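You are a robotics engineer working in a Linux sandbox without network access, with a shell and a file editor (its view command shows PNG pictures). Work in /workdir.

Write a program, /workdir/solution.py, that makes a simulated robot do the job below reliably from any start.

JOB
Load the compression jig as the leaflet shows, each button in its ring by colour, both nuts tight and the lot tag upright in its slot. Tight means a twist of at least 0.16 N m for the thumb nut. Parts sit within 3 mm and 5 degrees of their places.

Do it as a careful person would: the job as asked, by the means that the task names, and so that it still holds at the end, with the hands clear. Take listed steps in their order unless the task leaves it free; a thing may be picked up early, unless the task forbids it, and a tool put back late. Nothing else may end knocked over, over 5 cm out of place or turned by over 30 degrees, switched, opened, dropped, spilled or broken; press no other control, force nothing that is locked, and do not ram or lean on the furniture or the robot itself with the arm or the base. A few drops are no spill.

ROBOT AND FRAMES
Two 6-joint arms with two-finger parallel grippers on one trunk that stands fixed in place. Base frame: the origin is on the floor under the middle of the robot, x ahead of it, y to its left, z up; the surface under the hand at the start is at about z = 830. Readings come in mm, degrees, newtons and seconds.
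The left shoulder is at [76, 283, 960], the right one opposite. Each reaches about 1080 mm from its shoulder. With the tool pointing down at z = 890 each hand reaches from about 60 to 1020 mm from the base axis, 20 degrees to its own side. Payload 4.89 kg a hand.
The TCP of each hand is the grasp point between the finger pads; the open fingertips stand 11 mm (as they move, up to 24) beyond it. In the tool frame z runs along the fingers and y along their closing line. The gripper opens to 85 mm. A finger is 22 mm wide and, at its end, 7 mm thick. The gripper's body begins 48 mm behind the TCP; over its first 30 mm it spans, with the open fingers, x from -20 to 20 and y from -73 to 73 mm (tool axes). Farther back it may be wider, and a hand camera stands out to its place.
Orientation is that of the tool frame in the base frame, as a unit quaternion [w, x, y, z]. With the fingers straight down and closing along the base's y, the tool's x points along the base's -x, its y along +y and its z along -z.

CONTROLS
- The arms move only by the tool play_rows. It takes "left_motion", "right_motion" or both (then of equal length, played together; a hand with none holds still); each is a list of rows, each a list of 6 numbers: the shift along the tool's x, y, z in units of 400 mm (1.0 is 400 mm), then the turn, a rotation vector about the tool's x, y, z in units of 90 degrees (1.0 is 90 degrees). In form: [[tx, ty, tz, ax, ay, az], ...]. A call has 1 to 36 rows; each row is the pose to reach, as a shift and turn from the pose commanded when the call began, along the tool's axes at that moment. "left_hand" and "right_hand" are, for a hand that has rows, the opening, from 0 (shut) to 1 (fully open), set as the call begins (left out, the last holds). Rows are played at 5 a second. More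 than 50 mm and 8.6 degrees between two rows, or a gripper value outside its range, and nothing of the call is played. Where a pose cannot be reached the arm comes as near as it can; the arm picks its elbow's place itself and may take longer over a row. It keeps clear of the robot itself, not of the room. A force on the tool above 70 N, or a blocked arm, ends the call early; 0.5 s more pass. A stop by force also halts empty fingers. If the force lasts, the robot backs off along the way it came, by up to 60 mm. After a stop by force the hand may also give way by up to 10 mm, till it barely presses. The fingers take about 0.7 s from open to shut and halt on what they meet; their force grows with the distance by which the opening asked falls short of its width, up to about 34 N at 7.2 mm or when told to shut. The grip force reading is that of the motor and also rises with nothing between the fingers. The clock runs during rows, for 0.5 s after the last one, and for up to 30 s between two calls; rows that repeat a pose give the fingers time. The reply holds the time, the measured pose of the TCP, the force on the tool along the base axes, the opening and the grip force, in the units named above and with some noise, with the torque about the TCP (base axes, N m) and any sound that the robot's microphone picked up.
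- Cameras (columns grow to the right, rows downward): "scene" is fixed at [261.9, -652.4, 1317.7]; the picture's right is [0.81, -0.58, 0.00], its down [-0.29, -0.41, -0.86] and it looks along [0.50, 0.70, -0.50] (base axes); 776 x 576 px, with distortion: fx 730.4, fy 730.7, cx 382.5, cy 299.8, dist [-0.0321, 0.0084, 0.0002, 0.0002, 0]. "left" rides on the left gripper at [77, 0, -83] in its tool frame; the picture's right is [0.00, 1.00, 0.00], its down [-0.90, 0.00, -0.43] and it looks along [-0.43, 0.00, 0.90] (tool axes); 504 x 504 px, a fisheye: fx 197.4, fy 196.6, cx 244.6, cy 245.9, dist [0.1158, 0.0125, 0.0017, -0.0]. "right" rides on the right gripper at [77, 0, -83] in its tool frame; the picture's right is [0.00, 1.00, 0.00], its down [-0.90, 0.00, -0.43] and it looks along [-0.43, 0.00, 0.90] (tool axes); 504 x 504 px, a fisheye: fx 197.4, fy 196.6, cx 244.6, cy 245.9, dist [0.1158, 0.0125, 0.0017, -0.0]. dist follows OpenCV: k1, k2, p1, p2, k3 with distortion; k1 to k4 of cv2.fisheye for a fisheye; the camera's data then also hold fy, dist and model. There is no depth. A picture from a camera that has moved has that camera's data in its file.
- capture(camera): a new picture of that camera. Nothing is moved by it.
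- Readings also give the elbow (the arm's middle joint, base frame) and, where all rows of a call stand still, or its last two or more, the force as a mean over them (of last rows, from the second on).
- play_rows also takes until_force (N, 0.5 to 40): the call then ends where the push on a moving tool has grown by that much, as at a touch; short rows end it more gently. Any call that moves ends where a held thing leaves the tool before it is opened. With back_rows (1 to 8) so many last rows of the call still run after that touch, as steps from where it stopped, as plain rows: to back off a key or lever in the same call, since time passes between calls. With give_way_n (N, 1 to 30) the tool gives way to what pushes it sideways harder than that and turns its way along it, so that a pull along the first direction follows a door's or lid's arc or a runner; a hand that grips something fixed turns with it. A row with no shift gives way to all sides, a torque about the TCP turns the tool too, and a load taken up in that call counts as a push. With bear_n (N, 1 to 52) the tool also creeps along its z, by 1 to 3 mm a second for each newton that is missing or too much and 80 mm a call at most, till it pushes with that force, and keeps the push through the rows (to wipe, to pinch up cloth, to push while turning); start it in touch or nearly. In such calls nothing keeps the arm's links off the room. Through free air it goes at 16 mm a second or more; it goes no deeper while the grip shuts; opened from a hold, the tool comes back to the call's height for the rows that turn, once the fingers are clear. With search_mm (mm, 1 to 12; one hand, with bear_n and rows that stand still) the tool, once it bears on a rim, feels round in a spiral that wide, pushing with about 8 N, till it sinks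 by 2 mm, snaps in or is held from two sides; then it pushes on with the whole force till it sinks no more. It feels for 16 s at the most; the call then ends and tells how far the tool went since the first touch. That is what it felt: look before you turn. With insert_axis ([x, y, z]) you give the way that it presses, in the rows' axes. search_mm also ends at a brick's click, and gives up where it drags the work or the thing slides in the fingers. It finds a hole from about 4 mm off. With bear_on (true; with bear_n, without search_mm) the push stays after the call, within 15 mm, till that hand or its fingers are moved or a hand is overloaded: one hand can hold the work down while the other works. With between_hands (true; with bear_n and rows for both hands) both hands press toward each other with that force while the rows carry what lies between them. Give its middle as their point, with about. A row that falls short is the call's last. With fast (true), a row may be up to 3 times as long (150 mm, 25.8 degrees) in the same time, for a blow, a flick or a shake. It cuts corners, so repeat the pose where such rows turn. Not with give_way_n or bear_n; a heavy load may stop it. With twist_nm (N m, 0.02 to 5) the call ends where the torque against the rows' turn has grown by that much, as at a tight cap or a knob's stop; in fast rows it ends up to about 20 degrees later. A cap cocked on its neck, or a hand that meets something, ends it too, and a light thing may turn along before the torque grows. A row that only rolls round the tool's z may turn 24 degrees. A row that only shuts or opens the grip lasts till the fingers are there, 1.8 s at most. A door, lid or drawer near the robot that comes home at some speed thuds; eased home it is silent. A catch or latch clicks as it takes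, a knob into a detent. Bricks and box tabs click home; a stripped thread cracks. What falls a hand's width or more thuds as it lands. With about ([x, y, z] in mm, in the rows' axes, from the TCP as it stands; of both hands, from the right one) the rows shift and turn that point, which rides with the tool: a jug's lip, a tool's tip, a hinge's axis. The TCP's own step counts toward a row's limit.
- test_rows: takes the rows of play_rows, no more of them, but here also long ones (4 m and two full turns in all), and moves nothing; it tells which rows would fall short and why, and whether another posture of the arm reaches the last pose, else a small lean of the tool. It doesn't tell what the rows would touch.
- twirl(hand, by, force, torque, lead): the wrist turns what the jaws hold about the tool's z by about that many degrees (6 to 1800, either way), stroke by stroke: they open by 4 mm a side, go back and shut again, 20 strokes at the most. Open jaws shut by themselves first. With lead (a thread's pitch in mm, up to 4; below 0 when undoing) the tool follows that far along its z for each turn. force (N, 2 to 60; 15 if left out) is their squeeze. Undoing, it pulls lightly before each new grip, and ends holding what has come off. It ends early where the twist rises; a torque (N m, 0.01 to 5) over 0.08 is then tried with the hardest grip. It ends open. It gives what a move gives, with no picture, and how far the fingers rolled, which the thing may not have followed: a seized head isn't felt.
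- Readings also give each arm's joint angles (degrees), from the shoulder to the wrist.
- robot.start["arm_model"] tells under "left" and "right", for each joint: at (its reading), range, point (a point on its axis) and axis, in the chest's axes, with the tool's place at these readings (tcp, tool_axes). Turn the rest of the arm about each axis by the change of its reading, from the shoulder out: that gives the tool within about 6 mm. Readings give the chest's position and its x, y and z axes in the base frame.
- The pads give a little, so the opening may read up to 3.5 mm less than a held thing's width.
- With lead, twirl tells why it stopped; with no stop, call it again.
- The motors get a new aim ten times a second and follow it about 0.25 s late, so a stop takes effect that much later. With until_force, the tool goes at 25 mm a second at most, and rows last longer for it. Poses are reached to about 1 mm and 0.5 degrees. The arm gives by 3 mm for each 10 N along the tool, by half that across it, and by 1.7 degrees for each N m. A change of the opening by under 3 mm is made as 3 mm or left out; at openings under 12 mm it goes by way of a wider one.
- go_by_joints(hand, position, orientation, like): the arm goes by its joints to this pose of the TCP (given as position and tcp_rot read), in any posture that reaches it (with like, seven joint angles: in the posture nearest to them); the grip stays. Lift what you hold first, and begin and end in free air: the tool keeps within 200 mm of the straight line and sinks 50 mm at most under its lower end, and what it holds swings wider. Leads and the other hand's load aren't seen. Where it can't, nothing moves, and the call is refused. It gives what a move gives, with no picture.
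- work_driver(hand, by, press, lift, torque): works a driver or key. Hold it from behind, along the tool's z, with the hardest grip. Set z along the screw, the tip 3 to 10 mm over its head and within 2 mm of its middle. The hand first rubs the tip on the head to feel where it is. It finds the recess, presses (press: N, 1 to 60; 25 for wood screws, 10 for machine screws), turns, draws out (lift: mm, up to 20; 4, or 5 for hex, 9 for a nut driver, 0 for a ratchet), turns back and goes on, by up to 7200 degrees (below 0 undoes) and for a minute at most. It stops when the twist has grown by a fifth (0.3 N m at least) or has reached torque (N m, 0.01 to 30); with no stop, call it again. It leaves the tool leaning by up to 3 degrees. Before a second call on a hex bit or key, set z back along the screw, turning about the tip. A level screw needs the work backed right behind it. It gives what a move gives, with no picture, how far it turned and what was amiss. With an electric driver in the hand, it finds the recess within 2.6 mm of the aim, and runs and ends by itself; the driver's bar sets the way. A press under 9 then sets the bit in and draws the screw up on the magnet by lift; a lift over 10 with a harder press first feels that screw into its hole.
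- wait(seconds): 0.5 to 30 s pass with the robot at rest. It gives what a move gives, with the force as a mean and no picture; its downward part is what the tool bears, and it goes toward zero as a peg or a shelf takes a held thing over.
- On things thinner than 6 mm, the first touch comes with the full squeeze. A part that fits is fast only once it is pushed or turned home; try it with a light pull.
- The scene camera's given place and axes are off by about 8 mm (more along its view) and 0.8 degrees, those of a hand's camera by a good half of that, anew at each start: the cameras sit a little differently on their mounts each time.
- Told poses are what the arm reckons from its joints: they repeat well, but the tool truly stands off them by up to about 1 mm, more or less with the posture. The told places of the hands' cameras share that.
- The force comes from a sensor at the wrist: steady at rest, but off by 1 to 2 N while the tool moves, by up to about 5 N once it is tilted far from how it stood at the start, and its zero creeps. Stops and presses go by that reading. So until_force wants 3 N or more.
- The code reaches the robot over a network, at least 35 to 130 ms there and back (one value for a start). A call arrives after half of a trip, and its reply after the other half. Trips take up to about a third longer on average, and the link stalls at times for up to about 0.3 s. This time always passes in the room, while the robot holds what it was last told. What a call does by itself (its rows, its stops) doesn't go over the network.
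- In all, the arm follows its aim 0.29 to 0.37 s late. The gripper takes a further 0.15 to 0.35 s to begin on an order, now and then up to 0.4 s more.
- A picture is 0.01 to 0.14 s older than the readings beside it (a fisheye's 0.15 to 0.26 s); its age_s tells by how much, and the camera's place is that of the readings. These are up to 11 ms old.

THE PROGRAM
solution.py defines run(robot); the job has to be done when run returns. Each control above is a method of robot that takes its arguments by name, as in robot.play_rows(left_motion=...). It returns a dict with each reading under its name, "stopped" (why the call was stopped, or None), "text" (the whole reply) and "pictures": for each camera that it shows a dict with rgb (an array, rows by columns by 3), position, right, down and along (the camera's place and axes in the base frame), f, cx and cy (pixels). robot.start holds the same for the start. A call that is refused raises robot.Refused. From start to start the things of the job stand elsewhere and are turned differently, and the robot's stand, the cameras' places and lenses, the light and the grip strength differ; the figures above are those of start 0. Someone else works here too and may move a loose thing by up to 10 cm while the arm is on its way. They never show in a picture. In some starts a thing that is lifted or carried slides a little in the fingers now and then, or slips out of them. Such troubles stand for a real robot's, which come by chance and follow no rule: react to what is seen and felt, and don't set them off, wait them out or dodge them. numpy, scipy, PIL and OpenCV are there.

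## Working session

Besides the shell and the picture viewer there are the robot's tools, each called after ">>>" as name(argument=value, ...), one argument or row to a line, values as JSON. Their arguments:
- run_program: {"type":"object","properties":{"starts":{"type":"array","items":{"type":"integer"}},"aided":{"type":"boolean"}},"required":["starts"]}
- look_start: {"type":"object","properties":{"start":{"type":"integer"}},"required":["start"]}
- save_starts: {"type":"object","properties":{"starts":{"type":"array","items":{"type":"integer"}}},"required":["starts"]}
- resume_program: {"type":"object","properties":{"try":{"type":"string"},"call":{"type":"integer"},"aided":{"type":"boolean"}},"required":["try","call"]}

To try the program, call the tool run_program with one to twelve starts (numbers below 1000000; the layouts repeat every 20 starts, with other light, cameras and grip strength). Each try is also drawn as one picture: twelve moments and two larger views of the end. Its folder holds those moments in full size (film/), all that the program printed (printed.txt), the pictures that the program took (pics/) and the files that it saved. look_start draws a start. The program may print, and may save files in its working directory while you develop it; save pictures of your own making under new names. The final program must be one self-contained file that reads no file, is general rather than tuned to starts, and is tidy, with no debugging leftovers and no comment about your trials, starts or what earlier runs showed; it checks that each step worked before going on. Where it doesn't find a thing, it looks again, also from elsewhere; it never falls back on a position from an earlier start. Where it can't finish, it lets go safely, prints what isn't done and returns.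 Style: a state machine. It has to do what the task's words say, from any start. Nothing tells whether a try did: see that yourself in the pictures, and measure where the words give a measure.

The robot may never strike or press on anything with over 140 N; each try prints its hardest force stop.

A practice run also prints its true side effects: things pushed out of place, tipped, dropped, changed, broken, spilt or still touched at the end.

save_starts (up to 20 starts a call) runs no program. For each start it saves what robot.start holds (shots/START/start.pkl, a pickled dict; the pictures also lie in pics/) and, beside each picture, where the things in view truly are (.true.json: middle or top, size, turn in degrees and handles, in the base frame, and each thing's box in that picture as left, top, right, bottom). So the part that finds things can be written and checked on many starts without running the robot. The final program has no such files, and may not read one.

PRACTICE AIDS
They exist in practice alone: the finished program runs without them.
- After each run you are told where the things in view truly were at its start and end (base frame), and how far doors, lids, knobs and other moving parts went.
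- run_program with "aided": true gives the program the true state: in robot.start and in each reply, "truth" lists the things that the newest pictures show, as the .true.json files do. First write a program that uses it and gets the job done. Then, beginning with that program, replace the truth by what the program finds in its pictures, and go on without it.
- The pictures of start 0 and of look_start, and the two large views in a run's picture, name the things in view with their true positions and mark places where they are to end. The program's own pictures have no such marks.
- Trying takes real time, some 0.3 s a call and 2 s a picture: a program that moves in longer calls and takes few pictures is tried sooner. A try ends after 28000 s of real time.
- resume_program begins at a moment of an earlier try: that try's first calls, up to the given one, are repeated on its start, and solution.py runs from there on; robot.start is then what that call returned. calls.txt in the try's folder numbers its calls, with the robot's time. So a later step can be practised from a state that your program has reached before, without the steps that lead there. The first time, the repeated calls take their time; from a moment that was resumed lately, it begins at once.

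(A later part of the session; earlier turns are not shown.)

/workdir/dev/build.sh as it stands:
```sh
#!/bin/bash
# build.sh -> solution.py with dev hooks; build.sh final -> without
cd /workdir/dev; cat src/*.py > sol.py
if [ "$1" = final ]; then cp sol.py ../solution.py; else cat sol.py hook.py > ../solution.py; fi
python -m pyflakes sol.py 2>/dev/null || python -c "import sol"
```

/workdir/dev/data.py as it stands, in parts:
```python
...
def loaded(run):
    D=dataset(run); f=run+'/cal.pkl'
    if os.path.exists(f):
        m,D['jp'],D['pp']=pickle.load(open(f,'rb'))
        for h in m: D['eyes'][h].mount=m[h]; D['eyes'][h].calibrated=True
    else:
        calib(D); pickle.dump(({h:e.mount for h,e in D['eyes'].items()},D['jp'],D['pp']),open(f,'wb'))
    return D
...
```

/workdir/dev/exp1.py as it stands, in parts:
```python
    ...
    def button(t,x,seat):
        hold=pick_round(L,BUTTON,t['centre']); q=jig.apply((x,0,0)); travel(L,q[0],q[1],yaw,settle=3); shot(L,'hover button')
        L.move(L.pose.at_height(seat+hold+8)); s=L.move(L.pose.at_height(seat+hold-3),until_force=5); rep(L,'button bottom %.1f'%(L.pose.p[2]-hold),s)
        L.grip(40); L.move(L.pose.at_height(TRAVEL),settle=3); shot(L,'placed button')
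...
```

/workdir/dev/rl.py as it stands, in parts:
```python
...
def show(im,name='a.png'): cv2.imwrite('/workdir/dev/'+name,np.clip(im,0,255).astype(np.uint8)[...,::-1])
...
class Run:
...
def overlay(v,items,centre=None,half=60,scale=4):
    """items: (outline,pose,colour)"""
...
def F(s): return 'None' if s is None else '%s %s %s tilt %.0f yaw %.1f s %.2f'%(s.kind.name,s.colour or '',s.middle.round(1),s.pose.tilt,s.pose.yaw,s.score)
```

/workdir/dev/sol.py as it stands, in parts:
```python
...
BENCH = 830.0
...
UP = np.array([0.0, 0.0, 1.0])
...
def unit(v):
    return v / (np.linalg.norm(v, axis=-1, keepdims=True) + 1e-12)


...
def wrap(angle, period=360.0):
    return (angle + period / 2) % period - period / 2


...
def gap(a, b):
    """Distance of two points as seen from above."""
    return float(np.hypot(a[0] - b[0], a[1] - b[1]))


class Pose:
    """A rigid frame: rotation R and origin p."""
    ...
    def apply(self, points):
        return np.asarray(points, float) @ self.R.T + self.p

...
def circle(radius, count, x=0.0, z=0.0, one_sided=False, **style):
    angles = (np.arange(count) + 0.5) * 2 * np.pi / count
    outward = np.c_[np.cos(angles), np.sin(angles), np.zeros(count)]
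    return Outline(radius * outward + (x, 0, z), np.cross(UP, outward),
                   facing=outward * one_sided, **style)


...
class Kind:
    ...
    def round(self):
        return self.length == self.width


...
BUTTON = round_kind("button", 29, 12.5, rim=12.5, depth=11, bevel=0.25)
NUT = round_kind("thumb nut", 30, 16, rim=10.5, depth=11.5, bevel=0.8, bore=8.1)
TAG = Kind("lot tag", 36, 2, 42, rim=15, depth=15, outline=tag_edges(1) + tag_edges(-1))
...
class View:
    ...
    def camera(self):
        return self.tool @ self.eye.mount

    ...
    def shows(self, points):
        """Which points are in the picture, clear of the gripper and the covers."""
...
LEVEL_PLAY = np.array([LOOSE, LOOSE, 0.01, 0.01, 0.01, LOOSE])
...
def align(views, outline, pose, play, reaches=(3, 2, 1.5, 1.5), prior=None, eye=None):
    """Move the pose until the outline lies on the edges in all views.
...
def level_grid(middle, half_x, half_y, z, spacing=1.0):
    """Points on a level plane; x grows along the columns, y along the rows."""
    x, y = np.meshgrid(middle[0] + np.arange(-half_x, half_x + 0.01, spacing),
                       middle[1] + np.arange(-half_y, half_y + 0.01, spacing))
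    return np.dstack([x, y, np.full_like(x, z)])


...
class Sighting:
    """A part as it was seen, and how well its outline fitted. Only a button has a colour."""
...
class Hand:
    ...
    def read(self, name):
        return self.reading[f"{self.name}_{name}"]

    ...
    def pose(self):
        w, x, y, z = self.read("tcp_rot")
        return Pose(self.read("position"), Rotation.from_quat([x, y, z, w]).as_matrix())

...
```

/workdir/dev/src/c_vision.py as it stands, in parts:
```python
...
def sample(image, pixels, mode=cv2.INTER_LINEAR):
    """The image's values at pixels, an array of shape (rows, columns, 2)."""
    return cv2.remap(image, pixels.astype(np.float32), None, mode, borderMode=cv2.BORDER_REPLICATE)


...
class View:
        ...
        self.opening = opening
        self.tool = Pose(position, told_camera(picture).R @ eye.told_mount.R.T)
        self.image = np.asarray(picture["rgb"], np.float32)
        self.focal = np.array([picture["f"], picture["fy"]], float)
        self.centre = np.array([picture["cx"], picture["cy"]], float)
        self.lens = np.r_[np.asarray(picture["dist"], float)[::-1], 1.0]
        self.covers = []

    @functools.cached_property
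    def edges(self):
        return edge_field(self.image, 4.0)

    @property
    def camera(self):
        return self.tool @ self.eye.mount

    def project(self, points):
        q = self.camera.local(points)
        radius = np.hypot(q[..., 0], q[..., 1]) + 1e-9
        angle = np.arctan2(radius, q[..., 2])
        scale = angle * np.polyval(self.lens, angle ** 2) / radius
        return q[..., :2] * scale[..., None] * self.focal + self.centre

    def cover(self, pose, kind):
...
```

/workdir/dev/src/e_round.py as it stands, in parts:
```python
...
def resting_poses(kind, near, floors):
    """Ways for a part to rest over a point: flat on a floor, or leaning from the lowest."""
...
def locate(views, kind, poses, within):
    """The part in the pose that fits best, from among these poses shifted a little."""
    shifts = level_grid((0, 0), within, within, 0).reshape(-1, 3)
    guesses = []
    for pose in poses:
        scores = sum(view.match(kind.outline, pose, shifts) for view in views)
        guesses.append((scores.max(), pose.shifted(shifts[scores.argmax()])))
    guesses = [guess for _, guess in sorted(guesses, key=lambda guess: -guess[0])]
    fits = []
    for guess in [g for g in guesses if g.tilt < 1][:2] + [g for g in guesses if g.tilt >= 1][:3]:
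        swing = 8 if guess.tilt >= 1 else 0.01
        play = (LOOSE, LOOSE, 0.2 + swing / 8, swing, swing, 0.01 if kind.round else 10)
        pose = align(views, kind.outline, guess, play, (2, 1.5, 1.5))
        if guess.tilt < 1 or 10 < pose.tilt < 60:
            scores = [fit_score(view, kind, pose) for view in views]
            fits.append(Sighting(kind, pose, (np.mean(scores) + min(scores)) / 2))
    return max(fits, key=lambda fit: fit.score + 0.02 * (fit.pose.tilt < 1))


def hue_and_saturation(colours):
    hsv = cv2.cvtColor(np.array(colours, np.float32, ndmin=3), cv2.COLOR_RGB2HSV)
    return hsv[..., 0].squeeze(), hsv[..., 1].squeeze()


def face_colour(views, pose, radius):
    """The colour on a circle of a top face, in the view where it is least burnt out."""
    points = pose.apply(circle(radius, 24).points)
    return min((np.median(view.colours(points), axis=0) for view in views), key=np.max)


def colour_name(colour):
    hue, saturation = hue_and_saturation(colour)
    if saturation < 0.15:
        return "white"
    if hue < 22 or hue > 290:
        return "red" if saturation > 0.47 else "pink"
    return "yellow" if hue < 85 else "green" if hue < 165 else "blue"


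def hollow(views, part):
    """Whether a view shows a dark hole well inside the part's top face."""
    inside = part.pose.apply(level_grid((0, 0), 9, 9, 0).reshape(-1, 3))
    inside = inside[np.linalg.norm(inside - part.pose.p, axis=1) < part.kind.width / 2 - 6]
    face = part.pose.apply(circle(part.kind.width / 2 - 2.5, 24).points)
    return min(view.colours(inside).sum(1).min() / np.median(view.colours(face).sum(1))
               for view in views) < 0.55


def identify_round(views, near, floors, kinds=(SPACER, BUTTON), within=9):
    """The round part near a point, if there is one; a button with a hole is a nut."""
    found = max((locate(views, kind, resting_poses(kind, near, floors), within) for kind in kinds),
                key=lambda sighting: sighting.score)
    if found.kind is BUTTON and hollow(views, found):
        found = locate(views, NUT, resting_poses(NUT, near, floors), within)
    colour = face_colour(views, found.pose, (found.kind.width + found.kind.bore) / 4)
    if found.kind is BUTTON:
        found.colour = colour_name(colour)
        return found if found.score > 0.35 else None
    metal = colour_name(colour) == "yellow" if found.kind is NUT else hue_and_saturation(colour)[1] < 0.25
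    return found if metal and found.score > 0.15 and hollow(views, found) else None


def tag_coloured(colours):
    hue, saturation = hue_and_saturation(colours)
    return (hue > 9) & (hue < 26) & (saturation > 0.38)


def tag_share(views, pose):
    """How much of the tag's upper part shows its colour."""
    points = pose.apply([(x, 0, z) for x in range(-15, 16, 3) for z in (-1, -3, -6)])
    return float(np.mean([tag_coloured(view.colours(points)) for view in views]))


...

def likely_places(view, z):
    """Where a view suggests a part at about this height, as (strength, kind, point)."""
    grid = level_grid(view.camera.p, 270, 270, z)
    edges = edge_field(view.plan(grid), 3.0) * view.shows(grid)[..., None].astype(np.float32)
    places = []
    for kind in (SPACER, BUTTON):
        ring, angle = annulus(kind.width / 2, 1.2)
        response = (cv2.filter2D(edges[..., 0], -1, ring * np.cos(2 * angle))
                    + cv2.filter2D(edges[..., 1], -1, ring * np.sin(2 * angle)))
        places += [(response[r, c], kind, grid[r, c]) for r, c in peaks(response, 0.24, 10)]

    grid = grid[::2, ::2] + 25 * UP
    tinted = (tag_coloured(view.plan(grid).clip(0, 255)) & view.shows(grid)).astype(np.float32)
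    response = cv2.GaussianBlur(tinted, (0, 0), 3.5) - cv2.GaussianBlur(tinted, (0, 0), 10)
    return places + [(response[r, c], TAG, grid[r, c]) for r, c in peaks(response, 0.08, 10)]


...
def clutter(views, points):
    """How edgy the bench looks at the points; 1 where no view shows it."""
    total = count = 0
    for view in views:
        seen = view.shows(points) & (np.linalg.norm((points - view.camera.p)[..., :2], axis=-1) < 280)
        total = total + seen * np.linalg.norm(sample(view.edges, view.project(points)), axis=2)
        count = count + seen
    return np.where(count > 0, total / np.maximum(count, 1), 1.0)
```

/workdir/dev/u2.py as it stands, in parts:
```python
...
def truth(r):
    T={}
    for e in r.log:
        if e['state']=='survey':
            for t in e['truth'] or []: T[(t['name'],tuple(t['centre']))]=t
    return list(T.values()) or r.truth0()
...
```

View /workdir/dev/a.png

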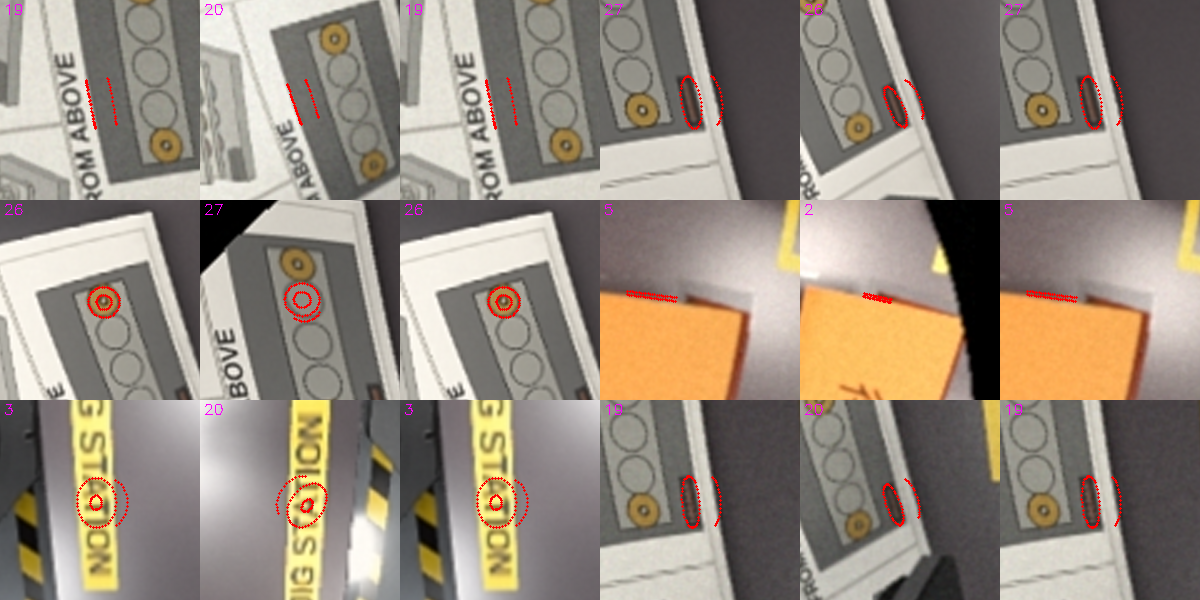

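```bash
cd /workdir/dev && python - <<'E'
p='src/e_round.py'; s=open(p).read()
def rep(a,b,new):
    global s
    i=s.index(a); j=s.index(b,i); s=s[:i]+new+s[j:]
s=s.replace('''            fits.append(Sighting(kind, pose, (np.mean(scores) + min(scores)) / 2))
''','''            face_on = max(unit(view.camera.p - pose.p) @ pose.R[:, 2] for view in views)
            fits.append(Sighting(kind, pose, (np.mean(scores) + min(scores)) / 2 * min(1, face_on / 0.6) ** 2))
''')
rep('def face_colour(','def hollow(','''def face_colour(views, part):
    """The colour of a round part's top face, in the view where it is least burnt out."""
    points = part.pose.apply(circle((part.kind.width + part.kind.bore) / 4, 24).points)
    return min((np.median(view.colours(points), axis=0) for view in views), key=np.max)


def button_colour(views, button):
    """The name of a button's colour; glare pales its top, but not its side."""
    colours = [face_colour(views, button)]
    side = circle(BUTTON.width / 2, 36, z=-BUTTON.height / 2, one_sided=True)
    points, outward = button.pose.apply(side.points), side.facing @ button.pose.R.T
    lit = np.vstack([view.colours(points)[(outward * unit(view.camera.p - points)).sum(1) > 0.28]
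                     for view in views])
    if len(lit):
        colours.append(np.median(lit, axis=0))
    hue, saturation = max(map(hue_and_saturation, colours), key=lambda colour: colour[1])
    if saturation < (0.3 if 10 < hue < 85 else 0.14 if hue < 10 or hue > 290 else 0.2):
        return "white"
    if hue < 22 or hue > 290:
        return "red" if saturation > 0.5 else "pink"
    return "yellow" if hue < 85 else "green" if hue < 165 else "blue"


''')
rep('    colour = face_colour(views, found.pose','def tag_coloured','''    if found.kind is BUTTON:
        found.colour = button_colour(views, found)
        return found if found.score > 0.35 else None
    hue, saturation = hue_and_saturation(face_colour(views, found))
    metal = saturation > 0.25 and 25 < hue < 70 if found.kind is NUT else saturation < 0.25
    least = 0.3 if found.kind is NUT or found.pose.tilt < 10 else 0.15
    return found if metal and found.score > least and hollow(views, found) else None


''')
rep('def tag_share(','def likely_places','''def tag_share(views, pose, places):
    """How much of the tag's colour shows near its top, at these places along it."""
    points = pose.apply([(x, 0, z) for x in places for z in (-1, -3, -6)])
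    return float(np.mean([tag_coloured(view.colours(points)) for view in views]))


def identify_tag(views, near, within=15):
    tag = locate(views, TAG, resting_poses(TAG, near, ()), within)
    contrast = tag_share(views, tag.pose, range(-15, 16, 3)) - tag_share(views, tag.pose, (-32, -26, 26, 32))
    return tag if tag.score > 0.3 and contrast > 0.4 else None


''')
open(p,'w').write(s)
E
./build.sh; export OMP_NUM_THREADS=1 OPENBLAS_NUM_THREADS=1; python u2.py 016 017
cat > u7.py <<'E'
# colour statistics
from rl import *
import data, sol
from u2 import truth
def near(views,p):
    s=[v for v in views if v.shows(level_grid(p,14,14,p[2],14)).all()]; s.sort(key=lambda v:gap(v.camera.p,p)); return s[:2]+[v for v in s[2:3] if gap(v.camera.p,p)<220]
rec=[]; hs=sol.hue_and_saturation
def spy(c):
    r=hs(c); rec.append(r); return r
sol.hue_and_saturation=spy
from collections import defaultdict
S=defaultdict(list)
def do(vs,t):
    if len(vs)<2 or t['tilt']>2: return
    b=Sighting(BUTTON,Pose(np.array(t['centre'])+UP*6.2),1); b.pose=align(vs,BUTTON.outline,b.pose,LEVEL_PLAY*[1,1,1,1,1,.0002]); rec.clear(); n=sol.button_colour(vs,b)
    h,s=max(rec,key=lambda c:c[1]); S[n].append((wrap(float(h)-100)+100,float(s)))
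for d in sorted(glob.glob('/workdir/runs/017*'))+['016']:
    r=Run(d); V=[r.view(i) for i,e in enumerate(r.log) if e['state'] in('survey','calib')]
    for t in truth(r):
        if t['name']=='test button': do(near(V,np.array(t['centre'],float)),t)
for run in data.RUNS:
    D=data.loaded(run)
    for i,t in enumerate(D['T']):
        if t['name']=='test button':
            do(near(D['views']('survey'),np.array(t['centre'],float)),t); do(D['views'](('A',i))*2,t)
for n,a in S.items(): a=np.array(a); print(n,len(a),'hue',np.percentile(a[:,0],[0,10,50,90,100]).round(),'sat',np.percentile(a[:,1],[0,10,50,90,100]).round(2))
print(np.round(S['white'],2).tolist())
E
python u7.py
```

```text
016_start13 cpu 59 low [(0.54, 'but', 0), (0.57, 'spa', 0), (0.58, 'lot', 0)] bgprwy
     FP spacer  [695.2 -25.5 858.6] tilt 52 yaw -9.1 s 0.22
     FP spacer  [724.5 -21.8 841.1] tilt 55 yaw -1.9 s 0.21
017_start26 cpu 81 low [(0.48, 'thu', 44), (0.57, 'but', 36), (0.61, 'lot', 0)] bgprwy
     FP spacer  [747.5 -62.4 845.7] tilt 35 yaw 7.3 s 0.24
     FP spacer  [1036.   -42.3  841.8] tilt 36 yaw -7.8 s 0.17
017_start32 cpu 53 low [(0.31, 'spa', 36), (0.47, 'but', 0), (0.49, 'spa', 31)] bgprwy
     FP lot tag  [923.9 220.6 872.5] tilt 0 yaw -6.6 s 0.60
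     FP spacer  [691.8 -51.  854.5] tilt 33 yaw 1.3 s 0.16
017_start27 cpu 76 low [(0.18, 'spa', 43), (0.62, 'lot', 0), (0.68, 'but', 0)] bgprwy
     FP spacer  [1084.7 -346.1  838.7] tilt 33 yaw 3.4 s 0.35
     FP spacer  [1136.3 -281.5  839.6] tilt 20 yaw -1.7 s 0.26
017_start35 cpu 54 low [(0.39, 'thu', 46), (0.53, 'spa', 0), (0.57, 'spa', 0)] bgprwy
     FP spacer  [585.6  -3.3 853. ] tilt 22 yaw -1.9 s 0.19
     FP spacer  [582.8  25.  855.7] tilt 30 yaw -0.1 s 0.17
pink 24 hue [-19. -13.  -6.  -2.  -2.] sat [0.21 0.25 0.31 0.36 0.37]
white 29 hue [ 25.  29.  50. 205. 265.] sat [0.   0.01 0.05 0.11 0.14]
red 18 hue [2. 4. 5. 6. 7.] sat [0.57 0.59 0.62 0.67 0.69]
yellow 22 hue [39. 40. 43. 46. 53.] sat [0.49 0.6  0.67 0.71 0.76]
blue 20 hue [199. 205. 207. 212. 213.] sat [0.35 0.37 0.44 0.48 0.52]
green 19 hue [110. 128. 135. 140. 147.] sat [0.33 0.33 0.35 0.38 0.42]
[[32.76, 0.09], [49.59, 0.05], [30.34, 0.12], [47.24, 0.08], [56.94, 0.04], [64.99, 0.04], [70.77, 0.0], [43.91, 0.11], [50.96, 0.03], [35.0, 0.08], [204.87, 0.0], [42.82, 0.08], [30.14, 0.03], [208.64, 0.05], [265.32, 0.01], [26.12, 0.14], [62.9, 0.02], [44.16, 0.12], [49.98, 0.06], [55.79, 0.06], [64.49, 0.02], [38.43, 0.07], [32.37, 0.06], [25.17, 0.05], [25.67, 0.05], [204.69, 0.04], [55.51, 0.03], [178.82, 0.05], [147.1, 0.02]]
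```

```bash
cd /workdir/dev && python - <<'E'
p='src/e_round.py'; s=open(p).read()
def rep(a,b,new):
    global s
    i=s.index(a); j=s.index(b,i); s=s[:i]+new+s[j:]
s=s.replace("(0.3 if 10 < hue < 85 else 0.14 if hue < 10 or hue > 290 else 0.2)","(0.33 if 10 < hue < 85 else 0.17)").replace('"red" if saturation > 0.5','"red" if saturation > 0.47')
rep('def tag_share(','def likely_places','''def tag_share(views, pose, points):
    """How much of the tag's colour shows at these points of its frame."""
    return float(np.mean([tag_coloured(view.colours(pose.apply(points))) for view in views]))


def identify_tag(views, near, within=15):
    """The tag near a point: its outline fits, and its colour ends there."""
    tag = locate(views, TAG, resting_poses(TAG, near, ()), within)
    on_it = tag_share(views, tag.pose, [(x, 0, z) for x in range(-15, 16, 3) for z in (-1, -3, -6)])
    around = tag_share(views, tag.pose, circle(45, 36).points)
    return tag if tag.score > 0.3 and on_it > 0.5 and around < 0.1 else None


''')
open(p,'w').write(s)
E
./build.sh; cat > u8.py <<'E'
from rl import *
from u2 import truth
ims=[];maps=[]
for d in sorted(glob.glob('/workdir/runs/017_*')):
    r=Run(d)
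    idx=[i for i,e in enumerate(r.log) if e['state'][0]=='close' and e['state'][1]=='lot tag']; c=np.array(r.log[idx[0]]['state'][2])
    vs=[r.view(i) for i in idx]; s=identify_tag(vs,c); print(c,F(s))
    if len(ims)<4: ims+=[overlay(vs[0],[],c,40,4),overlay(vs[1],[(TAG.outline,s.pose,(0,0,255))],c,40,4)]
    V=[r.view(i) for i,e in enumerate(r.log) if e['state']=='survey']
    g=level_grid((640,0),400,600,BENCH,3); cl=clutter(V,g)
    m=np.dstack([cl*400]*3); m[cl>0.3]=(255,80,80); maps.append(np.pad(m,((0,0),(26,27),(0,0))))
show(np.vstack([np.hstack(ims),np.hstack(maps)]))
E
python u8.py
```

```text
[ 861. -245.  859.] lot tag  [ 861.  -245.2  872.4] tilt 0 yaw 5.6 s 0.68
[ 877. -290.  859.] lot tag  [ 878.3 -290.5  872.1] tilt 0 yaw 0.3 s 0.61
[ 750. -355.  859.] lot tag  [ 749.8 -354.7  872.9] tilt 0 yaw 0.0 s 0.72
[ 720. -420.  859.] lot tag  [ 721.  -420.4  872.8] tilt 0 yaw -4.0 s 0.63
```

View /workdir/dev/a.png

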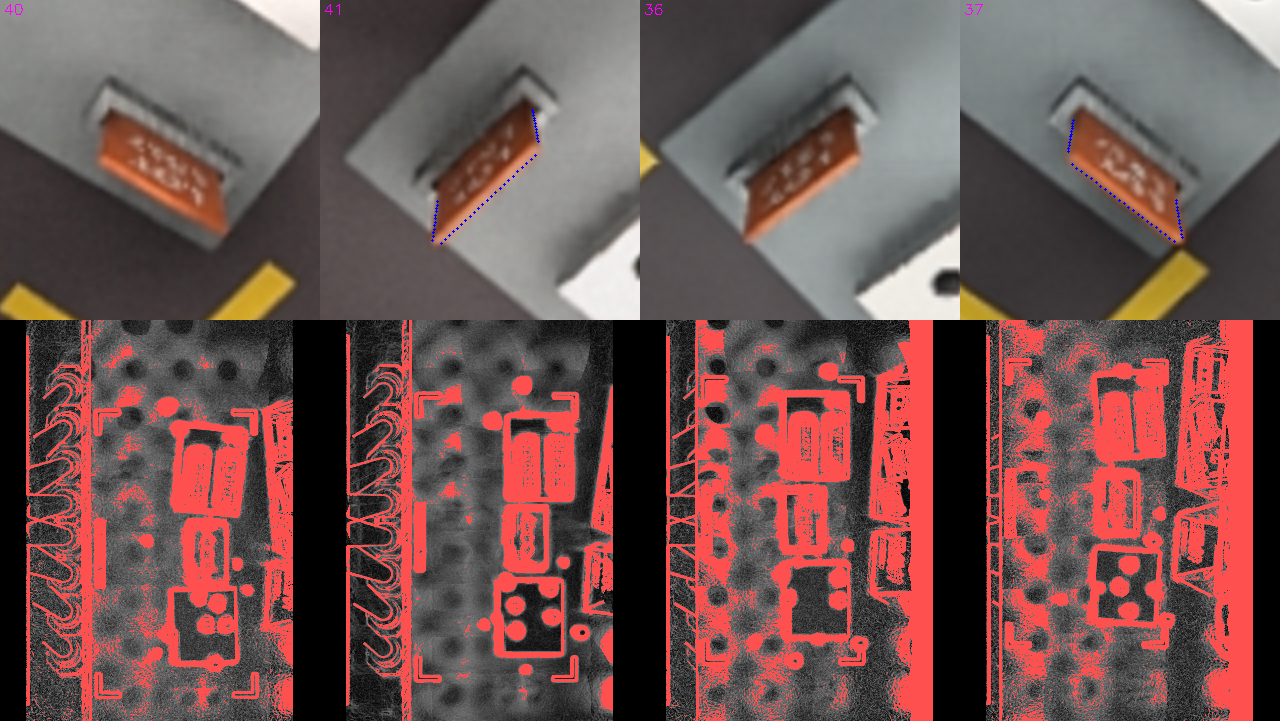

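```bash
cd /workdir/dev && python - <<'E'
p='src/c_vision.py'; s=open(p).read()
s=s.replace('''    @property
    def camera(self):''','''    @functools.cached_property
    def roughness(self):
        """Near 1 along edges, near 0 on plain surfaces and on their soft highlights."""
        band = abs(cv2.GaussianBlur(self.image, (0, 0), 1.2) - cv2.GaussianBlur(self.image, (0, 0), 2.5)).max(2)
        return cv2.dilate(band ** 2 / (band ** 2 + 3.0 ** 2), np.ones((3, 3), np.uint8))

    @property
    def camera(self):''')
open(p,'w').write(s)
p='src/e_round.py'; s=open(p).read()
s=s.replace("seen * np.linalg.norm(sample(view.edges, view.project(points)), axis=2)","seen * sample(view.roughness, view.project(points))").replace("How edgy the bench","How rough the bench")
open(p,'w').write(s)
E
./build.sh; sed -i 's/^show(np.vstack.*/show(np.hstack(maps))/; s/cl>0.3/cl>0.25/' u8.py; python u8.py >/dev/null
```

```text
(no output)
```

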